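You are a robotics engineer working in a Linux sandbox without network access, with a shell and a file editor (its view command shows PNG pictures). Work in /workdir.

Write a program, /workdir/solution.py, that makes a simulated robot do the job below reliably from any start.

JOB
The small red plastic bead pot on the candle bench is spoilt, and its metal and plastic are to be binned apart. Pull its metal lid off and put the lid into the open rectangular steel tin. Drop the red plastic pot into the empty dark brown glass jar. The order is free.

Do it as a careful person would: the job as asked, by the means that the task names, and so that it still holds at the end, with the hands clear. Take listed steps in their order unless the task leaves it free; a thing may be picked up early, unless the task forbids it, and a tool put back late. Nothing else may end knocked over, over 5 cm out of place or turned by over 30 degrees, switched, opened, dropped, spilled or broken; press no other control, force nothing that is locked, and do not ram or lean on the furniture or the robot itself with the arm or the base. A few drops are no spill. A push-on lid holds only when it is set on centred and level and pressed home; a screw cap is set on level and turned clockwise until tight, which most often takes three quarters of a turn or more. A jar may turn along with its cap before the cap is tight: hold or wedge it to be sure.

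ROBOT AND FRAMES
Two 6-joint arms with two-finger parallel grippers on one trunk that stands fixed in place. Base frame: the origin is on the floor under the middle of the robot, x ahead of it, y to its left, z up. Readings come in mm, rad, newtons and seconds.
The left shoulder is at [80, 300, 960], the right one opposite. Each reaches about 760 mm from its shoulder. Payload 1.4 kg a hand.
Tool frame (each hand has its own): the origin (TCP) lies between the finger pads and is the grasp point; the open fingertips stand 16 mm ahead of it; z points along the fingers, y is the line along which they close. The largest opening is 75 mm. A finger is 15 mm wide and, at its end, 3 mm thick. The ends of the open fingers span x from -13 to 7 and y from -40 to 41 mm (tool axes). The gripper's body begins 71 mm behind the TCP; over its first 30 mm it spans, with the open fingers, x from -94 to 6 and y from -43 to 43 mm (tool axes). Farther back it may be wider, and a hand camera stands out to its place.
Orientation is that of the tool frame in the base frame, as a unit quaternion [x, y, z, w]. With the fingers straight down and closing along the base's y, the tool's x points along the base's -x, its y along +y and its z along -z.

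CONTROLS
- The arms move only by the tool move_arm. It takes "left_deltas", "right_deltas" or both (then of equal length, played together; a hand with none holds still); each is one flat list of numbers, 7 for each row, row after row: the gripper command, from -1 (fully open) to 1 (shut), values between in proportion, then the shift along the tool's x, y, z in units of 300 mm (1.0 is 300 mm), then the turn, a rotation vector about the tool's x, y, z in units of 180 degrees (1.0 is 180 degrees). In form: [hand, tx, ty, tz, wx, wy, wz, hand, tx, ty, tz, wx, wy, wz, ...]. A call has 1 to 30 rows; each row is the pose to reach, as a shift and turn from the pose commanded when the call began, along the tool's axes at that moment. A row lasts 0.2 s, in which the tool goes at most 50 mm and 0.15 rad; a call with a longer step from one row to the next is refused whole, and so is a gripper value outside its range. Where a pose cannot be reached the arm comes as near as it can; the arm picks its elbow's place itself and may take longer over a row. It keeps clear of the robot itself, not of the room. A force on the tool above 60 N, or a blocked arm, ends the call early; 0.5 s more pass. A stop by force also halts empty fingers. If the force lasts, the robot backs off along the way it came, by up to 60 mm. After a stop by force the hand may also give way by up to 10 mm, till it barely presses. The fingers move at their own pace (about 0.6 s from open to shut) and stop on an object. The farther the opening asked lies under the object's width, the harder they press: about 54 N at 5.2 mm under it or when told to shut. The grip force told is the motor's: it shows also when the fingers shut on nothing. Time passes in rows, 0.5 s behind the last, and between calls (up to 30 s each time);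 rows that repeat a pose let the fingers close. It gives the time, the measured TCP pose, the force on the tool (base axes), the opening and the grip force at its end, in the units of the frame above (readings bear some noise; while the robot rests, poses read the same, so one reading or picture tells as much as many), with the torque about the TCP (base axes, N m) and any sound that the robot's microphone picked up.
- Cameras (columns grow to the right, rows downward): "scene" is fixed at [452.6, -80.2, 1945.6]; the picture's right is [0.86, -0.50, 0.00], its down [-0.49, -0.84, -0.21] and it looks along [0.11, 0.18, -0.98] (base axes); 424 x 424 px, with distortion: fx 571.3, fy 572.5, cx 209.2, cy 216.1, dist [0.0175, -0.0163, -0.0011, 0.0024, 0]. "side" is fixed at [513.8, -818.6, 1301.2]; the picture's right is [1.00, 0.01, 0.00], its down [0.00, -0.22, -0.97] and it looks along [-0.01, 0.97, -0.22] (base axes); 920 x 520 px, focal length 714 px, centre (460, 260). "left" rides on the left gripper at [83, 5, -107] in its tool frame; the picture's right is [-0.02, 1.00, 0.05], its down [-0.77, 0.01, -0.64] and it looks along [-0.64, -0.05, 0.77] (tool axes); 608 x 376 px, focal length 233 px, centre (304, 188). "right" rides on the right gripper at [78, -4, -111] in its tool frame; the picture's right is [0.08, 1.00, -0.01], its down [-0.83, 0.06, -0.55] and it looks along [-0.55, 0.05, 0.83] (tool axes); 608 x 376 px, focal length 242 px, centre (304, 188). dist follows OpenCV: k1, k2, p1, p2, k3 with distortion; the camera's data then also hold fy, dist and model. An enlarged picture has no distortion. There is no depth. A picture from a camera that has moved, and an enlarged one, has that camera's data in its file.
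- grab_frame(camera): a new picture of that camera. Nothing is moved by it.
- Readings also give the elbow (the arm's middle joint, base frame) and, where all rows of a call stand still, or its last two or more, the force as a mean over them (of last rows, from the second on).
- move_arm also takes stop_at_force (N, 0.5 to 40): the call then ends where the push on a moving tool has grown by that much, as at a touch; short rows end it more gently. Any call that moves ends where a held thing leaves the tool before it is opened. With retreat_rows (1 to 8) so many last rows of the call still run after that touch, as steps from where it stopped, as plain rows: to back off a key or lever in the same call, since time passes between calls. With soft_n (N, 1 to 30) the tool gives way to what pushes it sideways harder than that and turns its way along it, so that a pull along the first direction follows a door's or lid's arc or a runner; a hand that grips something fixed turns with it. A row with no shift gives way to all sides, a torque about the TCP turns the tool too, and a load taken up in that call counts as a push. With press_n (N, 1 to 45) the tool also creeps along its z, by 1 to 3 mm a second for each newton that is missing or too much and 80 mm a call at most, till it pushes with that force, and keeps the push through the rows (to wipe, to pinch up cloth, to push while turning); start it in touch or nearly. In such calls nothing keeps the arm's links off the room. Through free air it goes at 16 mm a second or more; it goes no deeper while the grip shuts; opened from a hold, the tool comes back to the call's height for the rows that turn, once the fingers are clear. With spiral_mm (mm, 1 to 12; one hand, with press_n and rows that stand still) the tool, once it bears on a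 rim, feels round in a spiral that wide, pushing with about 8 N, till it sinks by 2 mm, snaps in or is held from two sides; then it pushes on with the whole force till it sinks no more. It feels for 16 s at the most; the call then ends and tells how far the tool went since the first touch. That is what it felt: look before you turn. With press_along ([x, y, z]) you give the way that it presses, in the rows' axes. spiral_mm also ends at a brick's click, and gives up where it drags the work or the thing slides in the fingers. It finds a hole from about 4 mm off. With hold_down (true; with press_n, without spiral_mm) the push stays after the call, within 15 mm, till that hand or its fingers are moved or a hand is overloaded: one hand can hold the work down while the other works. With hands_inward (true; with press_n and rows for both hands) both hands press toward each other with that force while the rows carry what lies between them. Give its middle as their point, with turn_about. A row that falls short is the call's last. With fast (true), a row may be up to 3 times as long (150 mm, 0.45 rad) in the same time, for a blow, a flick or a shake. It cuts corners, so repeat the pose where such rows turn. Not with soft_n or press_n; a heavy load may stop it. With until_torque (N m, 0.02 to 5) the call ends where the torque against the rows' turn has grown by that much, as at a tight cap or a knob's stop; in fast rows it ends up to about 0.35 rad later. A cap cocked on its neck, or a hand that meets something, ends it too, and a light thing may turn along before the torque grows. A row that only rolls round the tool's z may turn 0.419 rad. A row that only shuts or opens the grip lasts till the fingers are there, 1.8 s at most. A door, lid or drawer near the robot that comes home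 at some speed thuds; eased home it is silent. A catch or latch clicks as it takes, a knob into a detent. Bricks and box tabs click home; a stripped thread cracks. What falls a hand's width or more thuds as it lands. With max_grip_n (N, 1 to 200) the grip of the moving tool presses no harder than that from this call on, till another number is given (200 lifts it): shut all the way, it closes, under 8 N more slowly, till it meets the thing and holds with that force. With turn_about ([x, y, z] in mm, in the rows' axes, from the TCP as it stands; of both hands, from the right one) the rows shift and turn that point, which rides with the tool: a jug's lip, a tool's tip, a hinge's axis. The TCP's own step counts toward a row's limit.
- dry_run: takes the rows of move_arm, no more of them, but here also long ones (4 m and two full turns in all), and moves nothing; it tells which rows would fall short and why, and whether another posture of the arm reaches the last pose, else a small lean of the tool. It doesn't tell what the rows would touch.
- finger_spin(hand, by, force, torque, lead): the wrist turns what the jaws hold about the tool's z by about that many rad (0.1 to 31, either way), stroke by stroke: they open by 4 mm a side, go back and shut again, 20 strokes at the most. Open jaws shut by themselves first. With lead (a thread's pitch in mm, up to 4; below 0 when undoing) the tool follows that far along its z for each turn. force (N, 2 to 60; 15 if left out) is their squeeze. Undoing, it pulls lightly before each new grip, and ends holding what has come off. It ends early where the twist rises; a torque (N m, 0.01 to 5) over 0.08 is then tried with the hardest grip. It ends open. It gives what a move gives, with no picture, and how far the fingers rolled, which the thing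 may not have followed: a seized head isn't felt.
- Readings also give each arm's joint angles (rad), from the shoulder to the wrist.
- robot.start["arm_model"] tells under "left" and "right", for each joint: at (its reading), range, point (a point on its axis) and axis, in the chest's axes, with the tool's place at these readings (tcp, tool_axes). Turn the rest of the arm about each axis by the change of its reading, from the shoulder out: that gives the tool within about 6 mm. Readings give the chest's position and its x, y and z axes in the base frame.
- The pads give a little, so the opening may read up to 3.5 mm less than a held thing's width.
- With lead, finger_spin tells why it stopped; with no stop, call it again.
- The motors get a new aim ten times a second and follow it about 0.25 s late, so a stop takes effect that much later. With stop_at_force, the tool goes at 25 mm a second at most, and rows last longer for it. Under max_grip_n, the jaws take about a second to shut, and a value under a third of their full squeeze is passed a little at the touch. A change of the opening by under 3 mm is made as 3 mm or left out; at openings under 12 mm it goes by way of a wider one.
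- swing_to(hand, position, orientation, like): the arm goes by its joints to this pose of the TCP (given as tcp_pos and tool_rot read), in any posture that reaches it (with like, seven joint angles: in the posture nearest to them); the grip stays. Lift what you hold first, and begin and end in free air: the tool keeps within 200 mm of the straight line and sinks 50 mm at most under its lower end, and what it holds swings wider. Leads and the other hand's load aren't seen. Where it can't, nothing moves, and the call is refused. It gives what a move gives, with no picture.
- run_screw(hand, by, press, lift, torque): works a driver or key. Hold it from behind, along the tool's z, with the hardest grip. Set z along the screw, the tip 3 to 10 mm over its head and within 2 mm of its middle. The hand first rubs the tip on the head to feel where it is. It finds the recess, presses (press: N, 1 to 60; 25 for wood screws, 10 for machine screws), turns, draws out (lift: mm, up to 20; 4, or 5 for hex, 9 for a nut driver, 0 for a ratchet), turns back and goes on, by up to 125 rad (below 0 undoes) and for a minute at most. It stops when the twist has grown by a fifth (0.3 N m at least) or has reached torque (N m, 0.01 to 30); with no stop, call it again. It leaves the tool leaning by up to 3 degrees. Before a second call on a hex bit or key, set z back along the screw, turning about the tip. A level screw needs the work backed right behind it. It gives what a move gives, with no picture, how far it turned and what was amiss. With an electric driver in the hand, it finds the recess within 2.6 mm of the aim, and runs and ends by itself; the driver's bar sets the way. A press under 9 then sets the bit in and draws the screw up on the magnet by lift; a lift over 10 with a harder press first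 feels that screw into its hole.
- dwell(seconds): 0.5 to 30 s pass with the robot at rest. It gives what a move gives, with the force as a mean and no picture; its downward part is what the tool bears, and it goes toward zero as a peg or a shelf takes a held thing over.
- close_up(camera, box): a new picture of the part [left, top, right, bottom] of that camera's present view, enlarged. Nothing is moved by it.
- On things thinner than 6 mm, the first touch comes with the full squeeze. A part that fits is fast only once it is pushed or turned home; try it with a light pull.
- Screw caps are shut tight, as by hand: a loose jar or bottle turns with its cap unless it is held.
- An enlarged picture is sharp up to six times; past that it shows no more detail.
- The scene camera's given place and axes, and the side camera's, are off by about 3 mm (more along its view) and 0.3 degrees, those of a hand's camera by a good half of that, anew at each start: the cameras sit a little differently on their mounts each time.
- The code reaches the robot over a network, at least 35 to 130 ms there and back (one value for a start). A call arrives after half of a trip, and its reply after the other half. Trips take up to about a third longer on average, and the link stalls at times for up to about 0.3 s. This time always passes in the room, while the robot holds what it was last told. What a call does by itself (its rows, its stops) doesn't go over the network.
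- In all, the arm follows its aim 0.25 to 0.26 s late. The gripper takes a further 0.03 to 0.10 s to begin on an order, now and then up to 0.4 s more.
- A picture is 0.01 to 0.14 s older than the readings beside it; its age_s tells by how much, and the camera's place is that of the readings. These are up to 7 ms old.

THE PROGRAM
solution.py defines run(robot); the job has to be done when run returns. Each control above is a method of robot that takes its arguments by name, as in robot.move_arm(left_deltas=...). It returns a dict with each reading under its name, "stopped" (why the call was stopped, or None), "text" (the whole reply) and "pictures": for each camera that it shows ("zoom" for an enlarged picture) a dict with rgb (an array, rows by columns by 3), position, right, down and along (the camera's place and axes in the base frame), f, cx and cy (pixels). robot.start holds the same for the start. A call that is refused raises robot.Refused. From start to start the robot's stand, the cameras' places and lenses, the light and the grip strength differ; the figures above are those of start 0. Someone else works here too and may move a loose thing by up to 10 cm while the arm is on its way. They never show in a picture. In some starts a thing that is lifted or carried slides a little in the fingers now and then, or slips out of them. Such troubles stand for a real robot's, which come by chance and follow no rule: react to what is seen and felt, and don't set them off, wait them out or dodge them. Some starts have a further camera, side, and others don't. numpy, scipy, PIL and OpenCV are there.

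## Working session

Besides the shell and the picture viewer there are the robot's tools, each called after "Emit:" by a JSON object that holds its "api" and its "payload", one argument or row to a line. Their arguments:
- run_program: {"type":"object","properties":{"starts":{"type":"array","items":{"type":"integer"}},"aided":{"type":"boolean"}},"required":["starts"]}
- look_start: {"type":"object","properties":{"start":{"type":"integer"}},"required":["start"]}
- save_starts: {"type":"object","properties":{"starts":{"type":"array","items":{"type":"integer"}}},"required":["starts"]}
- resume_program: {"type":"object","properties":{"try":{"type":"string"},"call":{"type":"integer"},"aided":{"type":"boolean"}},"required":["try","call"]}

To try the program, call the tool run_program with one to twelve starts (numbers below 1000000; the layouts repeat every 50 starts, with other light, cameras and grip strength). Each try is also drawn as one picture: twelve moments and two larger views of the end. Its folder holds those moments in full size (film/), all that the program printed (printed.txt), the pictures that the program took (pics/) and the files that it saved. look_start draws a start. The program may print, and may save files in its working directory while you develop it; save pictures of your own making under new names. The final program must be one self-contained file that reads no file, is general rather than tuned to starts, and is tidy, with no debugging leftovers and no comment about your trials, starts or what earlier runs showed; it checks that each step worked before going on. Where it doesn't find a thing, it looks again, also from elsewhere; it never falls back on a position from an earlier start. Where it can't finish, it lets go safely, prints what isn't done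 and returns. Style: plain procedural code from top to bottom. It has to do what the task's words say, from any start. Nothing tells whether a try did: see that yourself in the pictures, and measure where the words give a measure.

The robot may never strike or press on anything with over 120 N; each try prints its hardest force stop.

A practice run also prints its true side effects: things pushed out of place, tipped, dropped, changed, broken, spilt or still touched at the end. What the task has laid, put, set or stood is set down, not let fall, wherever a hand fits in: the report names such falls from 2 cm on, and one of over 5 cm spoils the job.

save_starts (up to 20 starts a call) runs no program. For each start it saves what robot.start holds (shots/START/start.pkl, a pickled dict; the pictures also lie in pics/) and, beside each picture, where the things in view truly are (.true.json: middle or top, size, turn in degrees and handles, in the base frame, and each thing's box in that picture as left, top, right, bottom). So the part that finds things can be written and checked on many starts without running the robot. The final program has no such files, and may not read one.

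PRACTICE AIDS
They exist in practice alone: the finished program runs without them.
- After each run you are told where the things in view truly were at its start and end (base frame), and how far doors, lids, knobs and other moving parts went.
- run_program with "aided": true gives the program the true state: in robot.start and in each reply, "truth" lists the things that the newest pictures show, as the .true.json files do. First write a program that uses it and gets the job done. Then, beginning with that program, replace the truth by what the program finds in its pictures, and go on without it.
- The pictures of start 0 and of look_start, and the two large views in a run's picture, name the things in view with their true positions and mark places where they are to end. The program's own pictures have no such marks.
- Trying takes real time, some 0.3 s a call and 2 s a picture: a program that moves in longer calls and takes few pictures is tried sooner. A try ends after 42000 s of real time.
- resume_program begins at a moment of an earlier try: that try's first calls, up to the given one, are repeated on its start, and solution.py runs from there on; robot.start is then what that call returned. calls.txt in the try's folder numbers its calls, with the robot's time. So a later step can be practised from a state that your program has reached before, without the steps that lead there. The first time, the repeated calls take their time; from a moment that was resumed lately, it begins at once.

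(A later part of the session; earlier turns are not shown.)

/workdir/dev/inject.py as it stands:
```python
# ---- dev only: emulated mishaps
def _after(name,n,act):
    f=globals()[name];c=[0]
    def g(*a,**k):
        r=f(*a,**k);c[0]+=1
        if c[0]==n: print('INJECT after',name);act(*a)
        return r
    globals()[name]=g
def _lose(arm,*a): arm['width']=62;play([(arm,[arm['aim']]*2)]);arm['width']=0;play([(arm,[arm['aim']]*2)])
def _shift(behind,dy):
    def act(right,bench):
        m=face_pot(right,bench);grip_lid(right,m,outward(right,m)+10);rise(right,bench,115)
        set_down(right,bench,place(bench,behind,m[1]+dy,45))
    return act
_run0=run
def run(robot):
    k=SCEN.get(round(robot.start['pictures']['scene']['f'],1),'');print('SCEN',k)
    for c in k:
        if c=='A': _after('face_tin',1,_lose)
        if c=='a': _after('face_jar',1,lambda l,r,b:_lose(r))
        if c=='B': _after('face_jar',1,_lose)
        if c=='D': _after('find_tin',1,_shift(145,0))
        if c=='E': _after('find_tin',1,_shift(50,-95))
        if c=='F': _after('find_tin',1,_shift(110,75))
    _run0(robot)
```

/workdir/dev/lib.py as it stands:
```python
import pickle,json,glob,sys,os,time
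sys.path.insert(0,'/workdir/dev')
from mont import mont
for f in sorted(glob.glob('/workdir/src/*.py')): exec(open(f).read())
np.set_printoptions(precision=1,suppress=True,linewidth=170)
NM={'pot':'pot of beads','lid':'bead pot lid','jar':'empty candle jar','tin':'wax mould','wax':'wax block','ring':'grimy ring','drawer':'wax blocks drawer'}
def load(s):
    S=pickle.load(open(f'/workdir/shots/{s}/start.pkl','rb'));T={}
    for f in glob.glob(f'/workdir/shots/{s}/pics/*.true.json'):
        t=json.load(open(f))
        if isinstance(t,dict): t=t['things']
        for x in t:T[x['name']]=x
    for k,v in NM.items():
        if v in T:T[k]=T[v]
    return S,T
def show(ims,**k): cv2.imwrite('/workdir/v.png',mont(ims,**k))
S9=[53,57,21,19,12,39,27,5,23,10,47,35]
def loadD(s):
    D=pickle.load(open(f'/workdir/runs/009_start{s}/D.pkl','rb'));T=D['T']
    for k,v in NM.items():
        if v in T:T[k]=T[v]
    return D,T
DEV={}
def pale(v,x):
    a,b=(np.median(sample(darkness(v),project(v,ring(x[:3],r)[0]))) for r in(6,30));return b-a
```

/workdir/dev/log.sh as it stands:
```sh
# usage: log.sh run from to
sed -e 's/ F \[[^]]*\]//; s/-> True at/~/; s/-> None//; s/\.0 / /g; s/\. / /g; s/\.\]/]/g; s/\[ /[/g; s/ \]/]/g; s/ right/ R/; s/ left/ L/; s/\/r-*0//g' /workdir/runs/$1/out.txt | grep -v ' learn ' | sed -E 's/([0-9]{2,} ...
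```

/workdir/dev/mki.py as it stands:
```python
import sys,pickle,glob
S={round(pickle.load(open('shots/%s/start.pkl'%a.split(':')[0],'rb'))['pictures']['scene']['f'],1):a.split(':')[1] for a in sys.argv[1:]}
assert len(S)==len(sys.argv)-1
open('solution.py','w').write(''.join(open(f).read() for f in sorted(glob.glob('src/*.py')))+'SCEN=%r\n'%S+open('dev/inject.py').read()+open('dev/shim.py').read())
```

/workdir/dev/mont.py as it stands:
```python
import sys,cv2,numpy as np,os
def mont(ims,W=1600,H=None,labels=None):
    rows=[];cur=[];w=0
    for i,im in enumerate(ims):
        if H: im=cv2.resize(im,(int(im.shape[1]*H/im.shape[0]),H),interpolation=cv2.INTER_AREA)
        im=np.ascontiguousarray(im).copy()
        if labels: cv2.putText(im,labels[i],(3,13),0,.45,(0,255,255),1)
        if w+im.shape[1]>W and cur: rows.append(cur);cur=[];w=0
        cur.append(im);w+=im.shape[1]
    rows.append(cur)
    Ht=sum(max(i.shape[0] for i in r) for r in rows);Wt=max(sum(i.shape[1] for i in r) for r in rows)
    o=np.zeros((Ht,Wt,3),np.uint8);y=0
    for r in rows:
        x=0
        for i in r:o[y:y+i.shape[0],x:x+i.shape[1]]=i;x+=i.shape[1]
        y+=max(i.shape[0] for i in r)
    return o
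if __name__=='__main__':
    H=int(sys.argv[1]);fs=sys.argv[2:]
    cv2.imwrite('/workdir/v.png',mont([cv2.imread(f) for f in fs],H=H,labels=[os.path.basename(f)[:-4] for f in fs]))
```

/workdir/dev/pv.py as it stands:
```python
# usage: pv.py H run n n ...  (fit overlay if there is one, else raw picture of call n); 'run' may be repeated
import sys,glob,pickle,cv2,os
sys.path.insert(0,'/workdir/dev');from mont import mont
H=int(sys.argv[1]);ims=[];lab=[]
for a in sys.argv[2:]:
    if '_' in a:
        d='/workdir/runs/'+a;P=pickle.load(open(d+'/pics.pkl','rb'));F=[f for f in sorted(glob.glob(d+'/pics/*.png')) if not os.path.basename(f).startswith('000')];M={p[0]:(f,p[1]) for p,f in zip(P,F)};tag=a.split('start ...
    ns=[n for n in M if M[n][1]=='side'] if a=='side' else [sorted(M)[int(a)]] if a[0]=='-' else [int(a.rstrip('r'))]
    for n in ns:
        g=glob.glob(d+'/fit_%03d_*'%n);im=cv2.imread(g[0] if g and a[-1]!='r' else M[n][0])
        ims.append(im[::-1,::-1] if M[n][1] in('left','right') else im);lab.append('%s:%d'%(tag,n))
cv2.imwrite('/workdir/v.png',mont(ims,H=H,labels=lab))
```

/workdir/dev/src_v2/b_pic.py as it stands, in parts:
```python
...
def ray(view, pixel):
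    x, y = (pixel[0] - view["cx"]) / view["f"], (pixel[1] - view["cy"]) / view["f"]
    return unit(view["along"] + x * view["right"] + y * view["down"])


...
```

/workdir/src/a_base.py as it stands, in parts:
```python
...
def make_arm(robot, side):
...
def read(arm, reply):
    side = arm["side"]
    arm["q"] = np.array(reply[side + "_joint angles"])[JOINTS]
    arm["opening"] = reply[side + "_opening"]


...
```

Emit:
{"api": "run_program", "payload": {
  "starts": [14,1,2,4,6,7,8],
  "aided": true
}}

```text
start 14: the program ran to its end; ended at 163 s after 166 calls; force stops 0; side effects: bead jar/cap is still touched; picture: runs/018_start14/film.png
truly, at the start (base frame, mm): pot of beads middle [548.0, -126.0, 913.0], turned 14.0 degrees; empty candle jar middle [713.0, 40.0, 931.0], turned -14.0 degrees; wax block middle [595.0, 192.0, 914.0], turned -111.0 degrees; bead pot lid middle [548.0, -126.0, 938.0], turned 14.0 degrees; grimy ring middle [650.0, -419.0, 896.0], turned 56.0 degrees; wax mould middle [688.0, -249.0, 918.0], turned -12.0 degrees; wicks drawer middle [651.0, 446.0, 677.0], slid to 0.0 (shut 0.0, open 400.0); wax melter tap middle [725.0, 415.0, 1076.0], turned to 0.0 degrees (shut 0.0, open 90.0); wax blocks drawer middle [663.0, -90.0, 677.0], slid to 0.0 (shut 0.0, open 400.0); wax melter temperature dial middle [776.0, 384.0, 983.0], turned to 0.0 degrees (shut 0.0, open 180.0)
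truly, at the end (base frame, mm): pot of beads middle [700.0, 44.0, 921.0], turned 164.0 degrees; empty candle jar middle [709.0, 40.0, 931.0], turned -14.0 degrees; bead pot lid middle [579.0, -251.0, 976.0], turned -80.0 degrees; wax mould middle [688.0, -249.0, 918.0], turned -12.0 degrees; grimy ring middle [650.0, -419.0, 896.0], turned 56.0 degrees; wax block middle [595.0, 192.0, 914.0], turned -111.0 degrees; wax melter tap middle [725.0, 415.0, 1076.0], turned to 0.0 degrees (shut 0.0, open 90.0); ultrasonic cleaner start key middle [803.0, -495.0, 925.0], slid to -0.0 (shut 0.0, open 2.0); wax melter temperature dial middle [776.0, 384.0, 983.0], turned to 0.0 degrees (shut 0.0, open 180.0); wax blocks drawer middle [663.0, -90.0, 677.0], slid to 0.0 (shut 0.0, open 400.0); ultrasonic cleaner middle [883.0, -454.0, 929.0], turned -89.0 degrees; cleaning pot middle [895.0, -453.0, 982.0], turned 1.0 degrees; wicks drawer middle [651.0, 446.0, 677.0], slid to 0.0 (shut 0.0, open 400.0)
truly, parts that move: wicks drawer slides from 0 (shut) to 400 (open) mm: 0 at the start, 0 to 0 on the way, 0 at the end; wax melter tap turns from 0 (shut) to 90 (open) degrees: 0 at the start, 0 to 0 on the way, 0 at the end; wax blocks drawer slides from 0 (shut) to 400 (open) mm: 0 at the start, 0 to 0 on the way, 0 at the end; wax melter temperature dial turns from 0 (shut) to 180 (open) degrees: 0 at the start, 0 to 0 on the way, 0 at the end; ultrasonic cleaner start key slides from 0 (shut) to 2 (open) mm: -0 at the start, -0 to -0 on the way, -0 at the end
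pick_up pick_up pick_up

start 1: the program ran to its end; ended at 152 s after 159 calls; force stops 0; side effects: bead jar/cap is still touched; picture: runs/018_start1/film.png
truly, at the start (base frame, mm): pot of beads middle [519.0, -114.0, 916.0], turned 3.0 degrees; empty candle jar middle [694.0, 39.0, 935.0], turned 13.0 degrees; bead pot lid middle [519.0, -114.0, 941.0], turned 3.0 degrees; grimy ring middle [635.0, -428.0, 899.0], turned -28.0 degrees; wax block middle [596.0, 121.0, 919.0], turned -55.0 degrees; wax mould middle [674.0, -266.0, 921.0], turned 19.0 degrees; wicks drawer middle [619.0, 453.0, 681.0], slid to 0.0 (shut 0.0, open 400.0); wax melter temperature dial middle [744.0, 392.0, 986.0], turned to 0.0 degrees (shut 0.0, open 180.0); wax melter tap middle [693.0, 422.0, 1080.0], turned to 0.0 degrees (shut 0.0, open 90.0); wax blocks drawer middle [636.0, -83.0, 681.0], slid to 0.0 (shut 0.0, open 400.0)
truly, at the end (base frame, mm): pot of beads middle [705.0, 37.0, 922.0], turned 39.0 degrees; empty candle jar middle [689.0, 40.0, 935.0], turned 12.0 degrees; bead pot lid middle [566.0, -155.0, 984.0], turned -106.0 degrees; wax mould middle [674.0, -266.0, 921.0], turned 19.0 degrees; wax block middle [596.0, 121.0, 919.0], turned -55.0 degrees; grimy ring middle [635.0, -428.0, 899.0], turned -28.0 degrees; wax melter tap middle [693.0, 422.0, 1080.0], turned to 0.0 degrees (shut 0.0, open 90.0); wax blocks drawer middle [636.0, -83.0, 681.0], slid to 0.0 (shut 0.0, open 400.0); wax melter temperature dial middle [744.0, 392.0, 986.0], turned to 0.0 degrees (shut 0.0, open 180.0); ultrasonic cleaner start key middle [780.0, -487.0, 928.0], slid to -0.0 (shut 0.0, open 2.0); ultrasonic cleaner middle [859.0, -444.0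, 932.0], turned -88.0 degrees; wicks drawer middle [619.0, 453.0, 681.0], slid to 0.0 (shut 0.0, open 400.0); cleaning pot middle [872.0, -444.0, 985.0], turned 2.0 degrees
truly, parts that move: wicks drawer slides from 0 (shut) to 400 (open) mm: 0 at the start, 0 to 0 on the way, 0 at the end; wax melter temperature dial turns from 0 (shut) to 180 (open) degrees: 0 at the start, 0 to 0 on the way, 0 at the end; wax melter tap turns from 0 (shut) to 90 (open) degrees: 0 at the start, 0 to 0 on the way, 0 at the end; wax blocks drawer slides from 0 (shut) to 400 (open) mm: 0 at the start, 0 to 0 on the way, 0 at the end; ultrasonic cleaner start key slides from 0 (shut) to 2 (open) mm: -0 at the start, -0 to -0 on the way, -0 at the end
pick_up pick_up pick_up

start 2: the program ran to its end; ended at 120 s after 117 calls; force stops 0; side effects: none; picture: runs/018_start2/film.png
truly, at the start (base frame, mm): pot of beads middle [552.0, -147.0, 927.0], turned 9.0 degrees; empty candle jar middle [748.0, 24.0, 946.0], turned 15.0 degrees; grimy ring middle [557.0, -425.0, 910.0], turned 6.0 degrees; bead pot lid middle [552.0, -147.0, 952.0], turned 9.0 degrees; wax mould middle [702.0, -255.0, 932.0], turned -10.0 degrees; wax block middle [675.0, 147.0, 928.0], turned -135.0 degrees; wax blocks drawer middle [683.0, -115.0, 692.0], slid to 0.0 (shut 0.0, open 400.0); wicks drawer middle [718.0, 421.0, 692.0], slid to 0.0 (shut 0.0, open 400.0)
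truly, at the end (base frame, mm): pot of beads middle [746.0, 15.0, 935.0], turned 82.0 degrees; empty candle jar middle [747.0, 25.0, 946.0], turned 15.0 degrees; grimy ring middle [557.0, -425.0, 910.0], turned 6.0 degrees; wax block middle [675.0, 147.0, 928.0], turned -135.0 degrees; wax mould middle [702.0, -255.0, 932.0], turned -10.0 degrees; wax melter tap middle [790.0, 383.0, 1091.0], turned to 0.0 degrees (shut 0.0, open 90.0); ultrasonic cleaner start key middle [786.0, -531.0, 939.0], slid to -0.0 (shut 0.0, open 2.0); wicks drawer middle [718.0, 421.0, 692.0], slid to 0.0 (shut 0.0, open 400.0); bead pot lid middle [918.0, 283.0, 930.0], turned 11.0 degrees
truly, parts that move: wax blocks drawer slides from 0 (shut) to 400 (open) mm: 0 at the start, 0 to 0 on the way, 0 at the end; wicks drawer slides from 0 (shut) to 400 (open) mm: 0 at the start, 0 to 0 on the way, 0 at the end; wax melter tap turns from 0 (shut) to 90 (open) degrees: 0 at the start, 0 to 0 on the way, 0 at the end; ultrasonic cleaner start key slides from 0 (shut) to 2 (open) mm: -0 at the start, -0 to -0 on the way, -0 at the end; wax melter temperature dial turns from 0 (shut) to 180 (open) degrees: 0 at the start, 0 to 0 on the way, 0 at the end; wax melter lid turns from 0 (shut) to 100 (open) degrees: -0 at the start, -0 to -0 on the way, -0 at the end; scent oils drawer slides from 0 (shut) to 400 (open) mm: 0 at the start, 0 to 0 on the way, 0 at the end
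pick_up

start 4: the program ran to its end; ended at 196 s after 195 calls; force stops 0; side effects: bead jar/cap on the floor; picture: runs/018_start4/film.png
truly, at the start (base frame, mm): pot of beads middle [557.0, -133.0, 914.0], turned 4.0 degrees; empty candle jar middle [732.0, 39.0, 933.0], turned 10.0 degrees; grimy ring middle [613.0, -345.0, 897.0], turned 44.0 degrees; bead pot lid middle [557.0, -133.0, 939.0], turned 4.0 degrees; wax block middle [636.0, 153.0, 915.0], turned -51.0 degrees; wax mould middle [681.0, -263.0, 919.0], turned 1.0 degrees; wicks drawer middle [656.0, 451.0, 678.0], slid to 0.0 (shut 0.0, open 400.0); wax melter tap middle [731.0, 421.0, 1078.0], turned to 0.0 degrees (shut 0.0, open 90.0); wax melter temperature dial middle [782.0, 391.0, 984.0], turned to 0.0 degrees (shut 0.0, open 180.0); wax blocks drawer middle [673.0, -85.0, 678.0], slid to 0.0 (shut 0.0, open 400.0)
truly, at the end (base frame, mm): pot of beads middle [727.0, 37.0, 920.0], turned 133.0 degrees; empty candle jar middle [723.0, 42.0, 933.0], turned 10.0 degrees; grimy ring middle [613.0, -345.0, 897.0], turned 44.0 degrees; wax mould middle [681.0, -263.0, 919.0], turned 1.0 degrees; wax block middle [636.0, 153.0, 915.0], turned -51.0 degrees; wax melter tap middle [731.0, 421.0, 1078.0], turned to 0.0 degrees (shut 0.0, open 90.0); wax melter temperature dial middle [782.0, 391.0, 984.0], turned to 0.0 degrees (shut 0.0, open 180.0); ultrasonic cleaner start key middle [817.0, -489.0, 926.0], slid to -0.0 (shut 0.0, open 2.0); wicks drawer middle [656.0, 451.0, 678.0], slid to 0.0 (shut 0.0, open 400.0); wax melter middle [820.0, 452.0, 1029.0], turned -88.0 degrees
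truly, parts that move: wicks drawer slides from 0 (shut) to 400 (open) mm: 0 at the start, 0 to 0 on the way, 0 at the end; wax melter tap turns from 0 (shut) to 90 (open) degrees: 0 at the start, 0 to 0 on the way, 0 at the end; wax melter temperature dial turns from 0 (shut) to 180 (open) degrees: 0 at the start, 0 to 0 on the way, 0 at the end; wax blocks drawer slides from 0 (shut) to 400 (open) mm: 0 at the start, 0 to 0 on the way, 0 at the end; ultrasonic cleaner start key slides from 0 (shut) to 2 (open) mm: -0 at the start, -0 to -0 on the way, -0 at the end
grip_pot! grip_pot! pick_up

start 6: the program ran to its end; ended at 108 s after 123 calls; force stops 0; side effects: none; picture: runs/018_start6/film.png
truly, at the start (base frame, mm): pot of beads middle [543.0, -86.0, 924.0], turned -13.0 degrees; empty candle jar middle [727.0, 72.0, 942.0], turned -1.0 degrees; wax block middle [621.0, 180.0, 927.0], turned -85.0 degrees; grimy ring middle [655.0, -329.0, 906.0], turned -60.0 degrees; bead pot lid middle [543.0, -86.0, 949.0], turned -13.0 degrees; wax mould middle [667.0, -197.0, 929.0], turned -9.0 degrees; wicks drawer middle [664.0, 487.0, 688.0], slid to 0.0 (shut 0.0, open 400.0); wax blocks drawer middle [656.0, -49.0, 688.0], slid to 0.0 (shut 0.0, open 400.0); ultrasonic cleaner start key middle [781.0, -459.0, 936.0], slid to -0.0 (shut 0.0, open 2.0); wax melter temperature dial middle [787.0, 421.0, 994.0], turned to 0.0 degrees (shut 0.0, open 180.0); wax melter tap middle [737.0, 453.0, 1087.0], turned to 0.0 degrees (shut 0.0, open 90.0); scent oils drawer middle [648.0, -586.0, 688.0], slid to 0.0 (shut 0.0, open 400.0)
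truly, at the end (base frame, mm): pot of beads middle [722.0, 79.0, 932.0], turned 171.0 degrees; empty candle jar middle [724.0, 73.0, 942.0], turned -2.0 degrees; wax block middle [621.0, 180.0, 927.0], turned -85.0 degrees; grimy ring middle [655.0, -329.0, 906.0], turned -60.0 degrees; wax mould middle [667.0, -197.0, 929.0], turned -9.0 degrees; wax melter tap middle [737.0, 453.0, 1087.0], turned to 0.0 degrees (shut 0.0, open 90.0); wax melter temperature dial middle [787.0, 421.0, 994.0], turned to 0.0 degrees (shut 0.0, open 180.0); ultrasonic cleaner start key middle [781.0, -459.0, 936.0], slid to -0.0 (shut 0.0, open 2.0); wicks drawer middle [664.0, 487.0, 688.0], slid to 0.0 (shut 0.0, open 400.0); bead pot lid middle [866.0, 353.0, 926.0], turned 44.0 degrees
truly, parts that move: wicks drawer slides from 0 (shut) to 400 (open) mm: 0 at the start, 0 to 0 on the way, 0 at the end; wax blocks drawer slides from 0 (shut) to 400 (open) mm: 0 at the start, 0 to 0 on the way, 0 at the end; ultrasonic cleaner start key slides from 0 (shut) to 2 (open) mm: -0 at the start, -0 to -0 on the way, -0 at the end; wax melter temperature dial turns from 0 (shut) to 180 (open) degrees: 0 at the start, 0 to 0 on the way, 0 at the end; wax melter tap turns from 0 (shut) to 90 (open) degrees: 0 at the start, 0 to 0 on the way, 0 at the end; scent oils drawer slides from 0 (shut) to 400 (open) mm: 0 at the start, 0 to 0 on the way, 0 at the end
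pick_up

start 7: the program ran to its end; ended at 149 s after 158 calls; force stops 0; side effects: bead jar/cap is still touched; picture: runs/018_start7/film.png
truly, at the start (base frame, mm): pot of beads middle [511.0, -96.0, 912.0], turned 4.0 degrees; empty candle jar middle [670.0, 76.0, 930.0], turned 6.0 degrees; wax block middle [612.0, 222.0, 913.0], turned -81.0 degrees; bead pot lid middle [511.0, -96.0, 937.0], turned 4.0 degrees; grimy ring middle [641.0, -353.0, 894.0], turned -30.0 degrees; wax mould middle [675.0, -224.0, 917.0], turned 21.0 degrees; wicks drawer middle [609.0, 475.0, 676.0], slid to 0.0 (shut 0.0, open 400.0); wax melter temperature dial middle [736.0, 415.0, 982.0], turned to 0.0 degrees (shut 0.0, open 180.0); wax melter tap middle [685.0, 445.0, 1075.0], turned to 0.0 degrees (shut 0.0, open 90.0); wax blocks drawer middle [630.0, -61.0, 676.0], slid to 0.0 (shut 0.0, open 400.0); ultrasonic cleaner start key middle [777.0, -464.0, 924.0], slid to -0.0 (shut 0.0, open 2.0); scent oils drawer middle [651.0, -598.0, 676.0], slid to 0.0 (shut 0.0, open 400.0)
truly, at the end (base frame, mm): pot of beads middle [675.0, 82.0, 920.0], turned -18.0 degrees; empty candle jar middle [672.0, 74.0, 930.0], turned 7.0 degrees; bead pot lid middle [557.0, -223.0, 977.0], turned -139.0 degrees; wax mould middle [675.0, -224.0, 917.0], turned 21.0 degrees; grimy ring middle [641.0, -353.0, 894.0], turned -30.0 degrees; wax block middle [612.0, 222.0, 913.0], turned -81.0 degrees; wax melter tap middle [685.0, 445.0, 1075.0], turned to 0.0 degrees (shut 0.0, open 90.0); ultrasonic cleaner start key middle [777.0, -464.0, 924.0], slid to -0.0 (shut 0.0, open 2.0); wax melter temperature dial middle [736.0, 415.0, 982.0], turned to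 0.0 degrees (shut 0.0, open 180.0); wax blocks drawer middle [630.0, -61.0, 676.0], slid to 0.0 (shut 0.0, open 400.0); ultrasonic cleaner middle [856.0, -421.0, 928.0], turned -88.0 degrees; cleaning pot middle [868.0, -421.0, 981.0], turned 2.0 degrees; wicks drawer middle [609.0, 475.0, 676.0], slid to 0.0 (shut 0.0, open 400.0)
truly, parts that move: wicks drawer slides from 0 (shut) to 400 (open) mm: 0 at the start, 0 to 0 on the way, 0 at the end; wax melter temperature dial turns from 0 (shut) to 180 (open) degrees: 0 at the start, 0 to 0 on the way, 0 at the end; wax melter tap turns from 0 (shut) to 90 (open) degrees: 0 at the start, 0 to 0 on the way, 0 at the end; wax blocks drawer slides from 0 (shut) to 400 (open) mm: 0 at the start, 0 to 0 on the way, 0 at the end; ultrasonic cleaner start key slides from 0 (shut) to 2 (open) mm: -0 at the start, -0 to -0 on the way, -0 at the end; scent oils drawer slides from 0 (shut) to 400 (open) mm: 0 at the start, 0 to 0 on the way, 0 at the end
pick_up pick_up pick_up

start 8: the program ran to its end; ended at 114 s after 115 calls; force stops 0; side effects: none; picture: runs/018_start8/film.png
truly, at the start (base frame, mm): pot of beads middle [485.0, -85.0, 927.0], turned 12.0 degrees; empty candle jar middle [687.0, 89.0, 945.0], turned 13.0 degrees; wax block middle [508.0, 239.0, 930.0], turned -95.0 degrees; grimy ring middle [577.0, -328.0, 910.0], turned 55.0 degrees; bead pot lid middle [485.0, -85.0, 952.0], turned 12.0 degrees; wax mould middle [626.0, -217.0, 932.0], turned 3.0 degrees; wicks drawer middle [611.0, 489.0, 691.0], slid to 0.0 (shut 0.0, open 400.0); wax blocks drawer middle [616.0, -48.0, 691.0], slid to 0.0 (shut 0.0, open 400.0)
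truly, at the end (base frame, mm): pot of beads middle [672.0, 91.0, 933.0], turned 122.0 degrees; empty candle jar middle [683.0, 91.0, 945.0], turned 13.0 degrees; wax block middle [508.0, 239.0, 930.0], turned -95.0 degrees; grimy ring middle [577.0, -328.0, 910.0], turned 55.0 degrees; wax mould middle [626.0, -217.0, 932.0], turned 3.0 degrees; wax melter tap middle [685.0, 456.0, 1090.0], turned to 0.0 degrees (shut 0.0, open 90.0); wax melter temperature dial middle [736.0, 425.0, 997.0], turned to 0.0 degrees (shut 0.0, open 180.0); bead pot lid middle [624.0, 610.0, 930.0], turned -90.0 degrees; ultrasonic cleaner start key middle [751.0, -455.0, 939.0], slid to -0.0 (shut 0.0, open 2.0); wicks drawer middle [611.0, 489.0, 691.0], slid to 0.0 (shut 0.0, open 400.0)
truly, parts that move: wicks drawer slides from 0 (shut) to 400 (open) mm: 0 at the start, 0 to 0 on the way, 0 at the end; wax blocks drawer slides from 0 (shut) to 400 (open) mm: 0 at the start, 0 to 0 on the way, 0 at the end; wax melter tap turns from 0 (shut) to 90 (open) degrees: 0 at the start, 0 to 0 on the way, 0 at the end; ultrasonic cleaner start key slides from 0 (shut) to 2 (open) mm: -0 at the start, -0 to -0 on the way, -0 at the end; wax melter temperature dial turns from 0 (shut) to 180 (open) degrees: 0 at the start, 0 to 0 on the way, 0 at the end; wax melter lid turns from 0 (shut) to 100 (open) degrees: -0 at the start, -0 to -0 on the way, -0 at the end
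pick_up
```

```bash
cd /workdir && sh dev/log.sh 018_start4 33 100 | grep -v -E "see_ring|move R|settle R|see_pot R" | cut -c1-150; sed -i "s/\['pictures'\]\['scene'\]\['f'\],1)/['pictures']['scene']['position'][0].item(),1)/" dev/mki.py dev/inject.py; python dev/mki.py 1:A 2:B 4:aB 6:D 7:E 8:F; grep ^SCEN solution.py
```

```text
38 t32 grip R 0  at [552 -138 941] h60/t35 open 44 pot [12 -0.4 30] lid [-2.4 -0.3 10]
38 t32 grip_lid R [557 -134 909] 59.50 -> True 
39 t37 move L [436 -76 985] h-26/t70 25 ~ [-1.1 1.8 0.2] h-26/t70 open 66.0
41 t37 see_pot L [557 -134 909] 55 -> [547 -144 945 1.4 4.8] (0.71, 0.76)
42 t39 move L [472 -93 978] h-26/t78 25 ~ [-0.5 0.5 -0.7] h-26/t78 open 66.0
44 t39 see_pot L [557 -134 909] 18  (0.48, 0.53)
44 t39 grip_pot L [557 -134 909] -25.50 -> False 
   pot-jar [-177 -170  -19] lid-tin [-126  132   20]
47 t41 grip L 66  at [471 -93 977] h-26/t78 open 66 pot [46 1.1 105] lid [22 1.2 100]
48 t43 move L [408 -63 987] ~ [-1 0.3 -0.3] h-26/t78 open 66.0
49 t44 move L [407 -62 1004] h-26/t78 12 ~ [-0.3 0.3 0.5] h-26/t78 open 66.0
50 t48 move L [438 328 1009] h-0/t35 25 ~ [1.2 0.2 -1.8] h0/t35 open 66.0
   pot-jar [-177 -170  -19] lid-tin [-126  132   20]
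54 t50 grip R 75.00  at [551 -138 941] h60/t35 open 74 pot [12 -0.7 31] lid [-2.3 -0.6 10]
62 t60 face_pot R {} -> [555 -132 909] 
74 t70 grip R 0  at [551 -137 945] h60/t34/r-1 open 45 pot [15 -0.5 34] lid [1.1 -0.8 13]
74 t70 grip_lid R [555 -132 909] 59.50 -> True 
75 t74 move L [434 -74 985] h-26/t70 25 ~ [0.9 1.4 0.2] h-25/t70 open 66.0
77 t74 see_pot L [555 -132 909] 55 -> [558 -136 912 -6.9 4.6] (0.72, 0.93)
78 t76 move L [470 -91 978] h-26/t78 25 ~ [-0.6 0.4 0.1] h-25/t78 open 66.0
80 t76 see_pot L [555 -132 909] 18  (0.47, 0.53)
80 t76 grip_pot L [555 -132 909] -25.50 -> False 
   pot-jar [-178 -170  -19] lid-tin [-127  132   20]
83 t78 grip L 66  at [470 -91 978] h-25/t78 open 66 pot [48 -0.5 106] lid [23 -0.4 101]
84 t80 move L [407 -61 988] ~ [-0.3 -1 0.6] h-25/t78 open 66.0
85 t82 move L [406 -62 1004] h-25/t78 12 ~ [-0.8 -1.6 1.2] h-26/t78 open 66.0
86 t86 move L [438 328 1009] h-0/t35 25 ~ [-0.5 -0.3 -1.9] h-0/t35 open 66.0
   pot-jar [-178 -170  -19] lid-tin [-127  132   20]
90 t88 grip R 75.00  at [552 -138 945] h60/t35/r-1 open 74 pot [15 1.1 33] lid [1 0.7 13]
98 t97 face_pot R {} -> [554 -132 909] 
SCEN={317.2: 'A', 320.7: 'B', 313.7: 'aB', 318.5: 'D', 185.7: 'E', 226.3: 'F'}
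```

```bash
cd /workdir && python dev/pv.py 250 018_start4 41 43 44 80; grep -h "see_pot left" runs/01[5-8]*/out.txt | awk '{print $(NF-1),$NF}' | tr -d '(),' | sort -k2 | head -14 | tr '\n' ';'; echo; grep -h "see_pot right" runs/01[5-8]*/out.txt | awk '{print $(NF-1),$NF}' | tr -d '(),' | sort -k2 | head -10 | tr '\n' ';'
```

```text
0.47 0.53;0.48 0.53;0.51 0.57;0.66 0.67;0.68 0.69;0.69 0.69;0.82 0.71;0.53 0.75;0.67 0.75;0.65 0.76;0.71 0.76;0.76 0.76;0.78 0.78;0.55 0.79;
0.63 0.75;0.54 0.76;0.55 0.76;0.53 0.78;0.70 0.78;0.51 0.79;0.52 0.79;0.55 0.79;0.64 0.79;0.66 0.79;
```

Emit:
{"api": "run_program", "payload": {
  "starts": [1,2,4,6,7,8],
  "aided": true
}}

```text
start 1: the program ran to its end; ended at 137 s after 132 calls; force stops 0; side effects: none; picture: runs/019_start1/film.png
truly, at the start (base frame, mm): pot of beads middle [519.0, -114.0, 916.0], turned 3.0 degrees; empty candle jar middle [694.0, 39.0, 935.0], turned 13.0 degrees; bead pot lid middle [519.0, -114.0, 941.0], turned 3.0 degrees; grimy ring middle [635.0, -428.0, 899.0], turned -28.0 degrees; wax block middle [596.0, 121.0, 919.0], turned -55.0 degrees; wax mould middle [674.0, -266.0, 921.0], turned 19.0 degrees; wicks drawer middle [619.0, 453.0, 681.0], slid to 0.0 (shut 0.0, open 400.0); wax melter temperature dial middle [744.0, 392.0, 986.0], turned to 0.0 degrees (shut 0.0, open 180.0); wax melter tap middle [693.0, 422.0, 1080.0], turned to 0.0 degrees (shut 0.0, open 90.0); wax blocks drawer middle [636.0, -83.0, 681.0], slid to 0.0 (shut 0.0, open 400.0)
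truly, at the end (base frame, mm): pot of beads middle [701.0, 40.0, 924.0], turned -55.0 degrees; empty candle jar middle [692.0, 40.0, 935.0], turned 13.0 degrees; bead pot lid middle [653.0, -275.0, 905.0], turned -20.0 degrees; grimy ring middle [635.0, -428.0, 899.0], turned -28.0 degrees; wax mould middle [664.0, -269.0, 921.0], turned 19.0 degrees; wax block middle [596.0, 121.0, 919.0], turned -55.0 degrees; wax melter tap middle [693.0, 422.0, 1080.0], turned to 0.0 degrees (shut 0.0, open 90.0); wax melter temperature dial middle [744.0, 392.0, 986.0], turned to 0.0 degrees (shut 0.0, open 180.0); ultrasonic cleaner start key middle [780.0, -487.0, 928.0], slid to -0.0 (shut 0.0, open 2.0); wicks drawer middle [619.0, 453.0, 681.0], slid to 0.0 (shut 0.0, open 400.0)
truly, parts that move: wicks drawer slides from 0 (shut) to 400 (open) mm: 0 at the start, 0 to 0 on the way, 0 at the end; wax melter temperature dial turns from 0 (shut) to 180 (open) degrees: 0 at the start, 0 to 0 on the way, 0 at the end; wax melter tap turns from 0 (shut) to 90 (open) degrees: 0 at the start, 0 to 0 on the way, 0 at the end; wax blocks drawer slides from 0 (shut) to 400 (open) mm: 0 at the start, 0 to 0 on the way, 0 at the end; ultrasonic cleaner start key slides from 0 (shut) to 2 (open) mm: -0 at the start, -0 to -0 on the way, -0 at the end; scent oils drawer slides from 0 (shut) to 400 (open) mm: 0 at the start, 0 to 0 on the way, 0 at the end
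put_lid! pick_up Done: the lid is in the tin and the pot is in the jar.

start 2: the program ran to its end; ended at 132 s after 125 calls; force stops 0; side effects: none; picture: runs/019_start2/film.png
truly, at the start (base frame, mm): pot of beads middle [552.0, -147.0, 927.0], turned 9.0 degrees; empty candle jar middle [748.0, 24.0, 946.0], turned 15.0 degrees; grimy ring middle [557.0, -425.0, 910.0], turned 6.0 degrees; bead pot lid middle [552.0, -147.0, 952.0], turned 9.0 degrees; wax mould middle [702.0, -255.0, 932.0], turned -10.0 degrees; wax block middle [675.0, 147.0, 928.0], turned -135.0 degrees; wax blocks drawer middle [683.0, -115.0, 692.0], slid to 0.0 (shut 0.0, open 400.0); wicks drawer middle [718.0, 421.0, 692.0], slid to 0.0 (shut 0.0, open 400.0)
truly, at the end (base frame, mm): pot of beads middle [761.0, 23.0, 933.0], turned -54.0 degrees; empty candle jar middle [747.0, 23.0, 946.0], turned 17.0 degrees; grimy ring middle [557.0, -425.0, 910.0], turned 6.0 degrees; wax block middle [675.0, 147.0, 928.0], turned -135.0 degrees; bead pot lid middle [696.0, -252.0, 916.0], turned -54.0 degrees; wax mould middle [702.0, -256.0, 932.0], turned -9.0 degrees; wax melter tap middle [790.0, 383.0, 1091.0], turned to 0.0 degrees (shut 0.0, open 90.0); ultrasonic cleaner start key middle [786.0, -531.0, 939.0], slid to -0.0 (shut 0.0, open 2.0); wicks drawer middle [718.0, 421.0, 692.0], slid to 0.0 (shut 0.0, open 400.0)
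truly, parts that move: wax blocks drawer slides from 0 (shut) to 400 (open) mm: 0 at the start, 0 to 0 on the way, 0 at the end; wicks drawer slides from 0 (shut) to 400 (open) mm: 0 at the start, 0 to 0 on the way, 0 at the end; wax melter tap turns from 0 (shut) to 90 (open) degrees: 0 at the start, 0 to 0 on the way, 0 at the end; ultrasonic cleaner start key slides from 0 (shut) to 2 (open) mm: -0 at the start, -0 to -0 on the way, -0 at the end; wax melter temperature dial turns from 0 (shut) to 180 (open) degrees: 0 at the start, 0 to 0 on the way, 0 at the end; wax melter lid turns from 0 (shut) to 100 (open) degrees: -0 at the start, -0 to -0 on the way, -0 at the end
pot_in_jar! pick_up Done: the lid is in the tin and the pot is in the jar.

start 4: the program ran to its end; ended at 152 s after 138 calls; force stops 0; side effects: none; picture: runs/019_start4/film.png
truly, at the start (base frame, mm): pot of beads middle [557.0, -133.0, 914.0], turned 4.0 degrees; empty candle jar middle [732.0, 39.0, 933.0], turned 10.0 degrees; grimy ring middle [613.0, -345.0, 897.0], turned 44.0 degrees; bead pot lid middle [557.0, -133.0, 939.0], turned 4.0 degrees; wax block middle [636.0, 153.0, 915.0], turned -51.0 degrees; wax mould middle [681.0, -263.0, 919.0], turned 1.0 degrees; wicks drawer middle [656.0, 451.0, 678.0], slid to 0.0 (shut 0.0, open 400.0); wax melter tap middle [731.0, 421.0, 1078.0], turned to 0.0 degrees (shut 0.0, open 90.0); wax melter temperature dial middle [782.0, 391.0, 984.0], turned to 0.0 degrees (shut 0.0, open 180.0); wax blocks drawer middle [673.0, -85.0, 678.0], slid to 0.0 (shut 0.0, open 400.0)
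truly, at the end (base frame, mm): pot of beads middle [734.0, 36.0, 920.0], turned 14.0 degrees; empty candle jar middle [735.0, 37.0, 933.0], turned 8.0 degrees; grimy ring middle [613.0, -345.0, 897.0], turned 44.0 degrees; bead pot lid middle [670.0, -262.0, 903.0], turned -25.0 degrees; wax mould middle [681.0, -263.0, 919.0], turned 1.0 degrees; wax block middle [636.0, 153.0, 915.0], turned -51.0 degrees; wax melter tap middle [731.0, 421.0, 1078.0], turned to 0.0 degrees (shut 0.0, open 90.0); wax melter temperature dial middle [782.0, 391.0, 984.0], turned to 0.0 degrees (shut 0.0, open 180.0); ultrasonic cleaner start key middle [817.0, -489.0, 926.0], slid to -0.0 (shut 0.0, open 2.0); wicks drawer middle [656.0, 451.0, 678.0], slid to 0.0 (shut 0.0, open 400.0); wax melter middle [820.0, 452.0, 1029.0], turned -88.0 degrees
truly, parts that move: wicks drawer slides from 0 (shut) to 400 (open) mm: 0 at the start, 0 to 0 on the way, 0 at the end; wax melter tap turns from 0 (shut) to 90 (open) degrees: 0 at the start, 0 to 0 on the way, 0 at the end; wax melter temperature dial turns from 0 (shut) to 180 (open) degrees: 0 at the start, 0 to 0 on the way, 0 at the end; wax blocks drawer slides from 0 (shut) to 400 (open) mm: 0 at the start, 0 to 0 on the way, 0 at the end; ultrasonic cleaner start key slides from 0 (shut) to 2 (open) mm: -0 at the start, -0 to -0 on the way, -0 at the end; scent oils drawer slides from 0 (shut) to 400 (open) mm: 0 at the start, 0 to 0 on the way, 0 at the end
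pot_in_jar! pick_up pick_up Done: the lid is in the tin and the pot is in the jar.

start 6: the program ran to its end; ended at 145 s after 161 calls; force stops 0; side effects: none; picture: runs/019_start6/film.png
truly, at the start (base frame, mm): pot of beads middle [543.0, -86.0, 924.0], turned -13.0 degrees; empty candle jar middle [727.0, 72.0, 942.0], turned -1.0 degrees; wax block middle [621.0, 180.0, 927.0], turned -85.0 degrees; grimy ring middle [655.0, -329.0, 906.0], turned -60.0 degrees; bead pot lid middle [543.0, -86.0, 949.0], turned -13.0 degrees; wax mould middle [667.0, -197.0, 929.0], turned -9.0 degrees; wicks drawer middle [664.0, 487.0, 688.0], slid to 0.0 (shut 0.0, open 400.0); wax blocks drawer middle [656.0, -49.0, 688.0], slid to 0.0 (shut 0.0, open 400.0); ultrasonic cleaner start key middle [781.0, -459.0, 936.0], slid to -0.0 (shut 0.0, open 2.0); wax melter temperature dial middle [787.0, 421.0, 994.0], turned to 0.0 degrees (shut 0.0, open 180.0); wax melter tap middle [737.0, 453.0, 1087.0], turned to 0.0 degrees (shut 0.0, open 90.0); scent oils drawer middle [648.0, -586.0, 688.0], slid to 0.0 (shut 0.0, open 400.0)
truly, at the end (base frame, mm): pot of beads middle [737.0, 84.0, 932.0], turned -72.0 degrees; empty candle jar middle [731.0, 76.0, 942.0], turned -2.0 degrees; grimy ring middle [655.0, -329.0, 906.0], turned -60.0 degrees; wax block middle [621.0, 180.0, 927.0], turned -85.0 degrees; bead pot lid middle [654.0, -196.0, 913.0], turned -100.0 degrees; wax mould middle [666.0, -197.0, 929.0], turned -9.0 degrees; wax melter tap middle [737.0, 453.0, 1087.0], turned to 0.0 degrees (shut 0.0, open 90.0); wax melter temperature dial middle [787.0, 421.0, 994.0], turned to 0.0 degrees (shut 0.0, open 180.0); ultrasonic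 cleaner start key middle [781.0, -459.0, 936.0], slid to -0.0 (shut 0.0, open 2.0); wicks drawer middle [664.0, 487.0, 688.0], slid to 0.0 (shut 0.0, open 400.0)
truly, parts that move: wicks drawer slides from 0 (shut) to 400 (open) mm: 0 at the start, 0 to 0 on the way, 0 at the end; wax blocks drawer slides from 0 (shut) to 400 (open) mm: 0 at the start, 0 to 0 on the way, 0 at the end; ultrasonic cleaner start key slides from 0 (shut) to 2 (open) mm: -0 at the start, -0 to -0 on the way, -0 at the end; wax melter temperature dial turns from 0 (shut) to 180 (open) degrees: 0 at the start, 0 to 0 on the way, 0 at the end; wax melter tap turns from 0 (shut) to 90 (open) degrees: 0 at the start, 0 to 0 on the way, 0 at the end; scent oils drawer slides from 0 (shut) to 400 (open) mm: 0 at the start, 0 to 0 on the way, 0 at the end
Done: the lid is in the tin and the pot is in the jar.

start 7: the program ran to its end; ended at 137 s after 150 calls; force stops 0; side effects: none; picture: runs/019_start7/film.png
truly, at the start (base frame, mm): pot of beads middle [511.0, -96.0, 912.0], turned 4.0 degrees; empty candle jar middle [670.0, 76.0, 930.0], turned 6.0 degrees; wax block middle [612.0, 222.0, 913.0], turned -81.0 degrees; bead pot lid middle [511.0, -96.0, 937.0], turned 4.0 degrees; grimy ring middle [641.0, -353.0, 894.0], turned -30.0 degrees; wax mould middle [675.0, -224.0, 917.0], turned 21.0 degrees; wicks drawer middle [609.0, 475.0, 676.0], slid to 0.0 (shut 0.0, open 400.0); wax melter temperature dial middle [736.0, 415.0, 982.0], turned to 0.0 degrees (shut 0.0, open 180.0); wax melter tap middle [685.0, 445.0, 1075.0], turned to 0.0 degrees (shut 0.0, open 90.0); wax blocks drawer middle [630.0, -61.0, 676.0], slid to 0.0 (shut 0.0,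 open 400.0); ultrasonic cleaner start key middle [777.0, -464.0, 924.0], slid to -0.0 (shut 0.0, open 2.0); scent oils drawer middle [651.0, -598.0, 676.0], slid to 0.0 (shut 0.0, open 400.0)
truly, at the end (base frame, mm): pot of beads middle [656.0, 81.0, 920.0], turned 98.0 degrees; empty candle jar middle [666.0, 78.0, 930.0], turned 6.0 degrees; grimy ring middle [641.0, -353.0, 894.0], turned -30.0 degrees; wax block middle [612.0, 222.0, 913.0], turned -81.0 degrees; bead pot lid middle [656.0, -227.0, 901.0], turned -54.0 degrees; wax mould middle [673.0, -223.0, 917.0], turned 19.0 degrees; wax melter tap middle [685.0, 445.0, 1075.0], turned to 0.0 degrees (shut 0.0, open 90.0); wax melter temperature dial middle [736.0, 415.0, 982.0], turned to 0.0 degrees (shut 0.0, open 180.0); ultrasonic cleaner start key middle [777.0, -464.0, 924.0], slid to -0.0 (shut 0.0, open 2.0); wicks drawer middle [609.0, 475.0, 676.0], slid to 0.0 (shut 0.0, open 400.0)
truly, parts that move: wicks drawer slides from 0 (shut) to 400 (open) mm: 0 at the start, 0 to 0 on the way, 0 at the end; wax melter temperature dial turns from 0 (shut) to 180 (open) degrees: 0 at the start, 0 to 0 on the way, 0 at the end; wax melter tap turns from 0 (shut) to 90 (open) degrees: 0 at the start, 0 to 0 on the way, 0 at the end; wax blocks drawer slides from 0 (shut) to 400 (open) mm: 0 at the start, 0 to 0 on the way, 0 at the end; ultrasonic cleaner start key slides from 0 (shut) to 2 (open) mm: -0 at the start, -0 to -0 on the way, -0 at the end; scent oils drawer slides from 0 (shut) to 400 (open) mm: 0 at the start, 0 to 0 on the way, 0 at the end
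Done: the lid is in the tin and the pot is in the jar.

start 8: the program ran to its end; ended at 154 s after 157 calls; force stops 0; side effects: none; picture: runs/019_start8/film.png
truly, at the start (base frame, mm): pot of beads middle [485.0, -85.0, 927.0], turned 12.0 degrees; empty candle jar middle [687.0, 89.0, 945.0], turned 13.0 degrees; wax block middle [508.0, 239.0, 930.0], turned -95.0 degrees; grimy ring middle [577.0, -328.0, 910.0], turned 55.0 degrees; bead pot lid middle [485.0, -85.0, 952.0], turned 12.0 degrees; wax mould middle [626.0, -217.0, 932.0], turned 3.0 degrees; wicks drawer middle [611.0, 489.0, 691.0], slid to 0.0 (shut 0.0, open 400.0); wax blocks drawer middle [616.0, -48.0, 691.0], slid to 0.0 (shut 0.0, open 400.0)
truly, at the end (base frame, mm): pot of beads middle [680.0, 97.0, 933.0], turned 101.0 degrees; empty candle jar middle [681.0, 90.0, 945.0], turned 12.0 degrees; wax block middle [508.0, 239.0, 930.0], turned -95.0 degrees; grimy ring middle [577.0, -328.0, 910.0], turned 55.0 degrees; wax mould middle [625.0, -220.0, 932.0], turned 4.0 degrees; bead pot lid middle [628.0, -219.0, 916.0], turned -66.0 degrees; wax melter tap middle [685.0, 456.0, 1090.0], turned to 0.0 degrees (shut 0.0, open 90.0); wax melter temperature dial middle [736.0, 425.0, 997.0], turned to 0.0 degrees (shut 0.0, open 180.0); ultrasonic cleaner start key middle [751.0, -455.0, 939.0], slid to -0.0 (shut 0.0, open 2.0); wicks drawer middle [611.0, 489.0, 691.0], slid to 0.0 (shut 0.0, open 400.0)
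truly, parts that move: wicks drawer slides from 0 (shut) to 400 (open) mm: 0 at the start, 0 to 0 on the way, 0 at the end; wax blocks drawer slides from 0 (shut) to 400 (open) mm: 0 at the start, 0 to 0 on the way, 0 at the end; wax melter tap turns from 0 (shut) to 90 (open) degrees: 0 at the start, 0 to 0 on the way, 0 at the end; ultrasonic cleaner start key slides from 0 (shut) to 2 (open) mm: -0 at the start, -0 to -0 on the way, -0 at the end; wax melter temperature dial turns from 0 (shut) to 180 (open) degrees: 0 at the start, 0 to 0 on the way, 0 at the end; wax melter lid turns from 0 (shut) to 100 (open) degrees: -0 at the start, -0 to -0 on the way, -0 at the end; scent oils drawer slides from 0 (shut) to 400 (open) mm: 0 at the start, 0 to 0 on the way, 0 at the end
Done: the lid is in the tin and the pot is in the jar.
```

View /workdir/v.png

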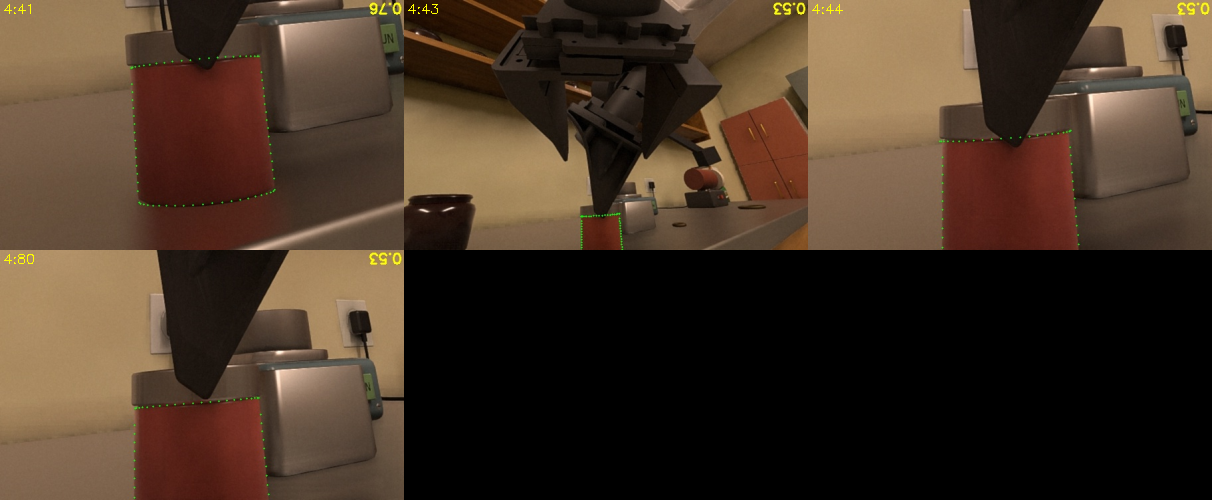

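```bash
cd /workdir && sh dev/log.sh 019_start8 134 170 | cut -c1-150; for r in runs/016_start{11,16,27} runs/019*; do grep -B1 -m1 "grip right 51" $r/out.txt | head -1 | sed 's/.*lid-tin//' | tr '\n' ' '; done
```

```text
134 t127 move L [501 135 1019] h-20/t62 25 ~ [1.6 -1.2 5.8] h-21/t63 open 61.9
135 t129 move L [390 329 1004] h-0/t35 25 ~ [1 -0.1 0.2] h-0/t35 open 61.9
137 t129 see_ring  [693 87 961] 32.00 20  0.55 0.01  (np.float32(0.55), (0.52))
138 t129 see_ring  [579 -312 961] 32.00 20  0.55 0.01  (np.float32(0.3), (0.57))
139 t129 see_ring  [408 366 961] 32.00 20  0.55 0.01  (np.float32(0.22), (0.55))
140 t129 pot_in_jar  {} -> True 0.27
141 t133 move R [541 -227 1019] h0/t50 25 ~ [0 1.3 0.1] h1/t50 open 44.9
143 t133 close_fit R {}  [634 -218 929] 18 [-3.6 -0.6 2.4 5.4 8.4 86 89 92 95 98] -> ([628 -218 930 1.8 1.5 2.8], 0.94) 
143 t133 face_tin R {} 90 80 -> True 
144 t136 move R [593 -220 995] h3/t50 25 ~ [-0.6 2.4 0.3] h3/t50 open 44.9
146 t136 close_fit R {}  [629 -220 928] 18 [-2.7 0.3 3.3 6.3 9.3 87 90 93 96 99] -> ([627 -220 929 1.9 1.3 3.1], 0.84) 
146 t136 face_tin R {} 30 55 -> True 
147 t139 move R [622 -220 951] h3/t35 13.50 ~ [0.2 0.5 2.8] h3/t35 open 44.9
148 t140 move R [622 -220 934] h3/t35 9.25 ~ [0 -0.1 -5.3] h3/t34 open 44.9
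149 t141 move R [622 -220 924] h3/t35 6.75 ~ [0 -0.1 -1.9] h3/t34 open 44.9
150 t142 move R [622 -220 917] h3/t35 5.00 ~ [0.3 0.3 -0.7] h3/t35 open 44.9
   pot-jar [-1   7 -12] lid-tin [2 -1  0]
151 t144 grip R 51  at [622 -221 916] h3/t35 open 50 pot [-59 313 49] lid [6.3 0.7 23]
152 t146 grip R 0  at [622 -221 917] h3/t35 open 0 pot [-59 313 50] lid [7 0.7 24]
153 t148 move R [622 -221 984] h3/t35 12 ~ [0.2 -1 -0.1] h3/t35 open 0.0
154 t150 move R [563 -223 1019] h3/t50 25 ~ [-2.1 -0.1 -1.3] h3/t50 open 0.0
156 t150 close_fit R {}  [630 -221 929] 18 [-2 1 4 7 10 88 91 94 97 100] -> ([626 -221 930 2 1.6 4.3], 0.86) 
156 t150 face_tin R {} 60 80 -> True 
156 t150 put_lid R {} -> True 
157 t154 move R [395 -330 1004] h-0/t35 25 ~ [0.5 0.6 3.1] h0/t36 open 0.0
Done: the lid is in the tin and the pot is in the jar.
 [-10.  -1.   0.]  [-14.   0.  10.]  [-21.  -2.   3.]  [-20.  -8.  -6.]  [-8.  2.  2.]  [-10.   1.   0.]  [-13.   1.   5.]  [-19.  -3.  13.]  [ 2. -1.  0.] 
```

```bash
cd /workdir && python - <<'E'
exec(open('dev/lib.py').read())
o=[];sz=[]
for s in range(60):
    S,T=load(s)
    class Rb: start=S
    r=[]
    for side in('left','right'):
        a=make_arm(Rb,side);v=S['pictures'][side]
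        d=ray(v,(v['cx'],0))@a['tool'];r+=[np.degrees(np.arctan2(-d[0],d[2])),*((v['position']-a['tcp'])@a['tool'])]
    o.append(r);sz.append([*T['pot']['size'],*T['lid']['size'],*T['jar']['size'],*T['tin']['size']] if 'tin' in T else sz[-1])
o=np.array(o);print(o.min(0),o.mean(0),o.max(0),o[4],sep='\n');print(np.min(sz,0),np.max(sz,0))
E
```

```text
[  -6.9   74.9    2.9 -112.5   -7.5   74.7  -12.7 -112.3]
[  -0.3   82.3    8.5 -109.5   -1.1   79.9   -6.3 -109.6]
[   6.7   89.1   14.7 -106.4    7.5   87.5   -0.9 -106.6]
[   4.2   78.1   12.2 -109.5    0.7   82.    -2.7 -109.3]
[ 44.  44.  40.  46.  46.  10.  88.  88.  77. 100.  80.  50.] [ 44.  44.  40.  46.  46.  10.  88.  88.  77. 100.  80.  50.]
```

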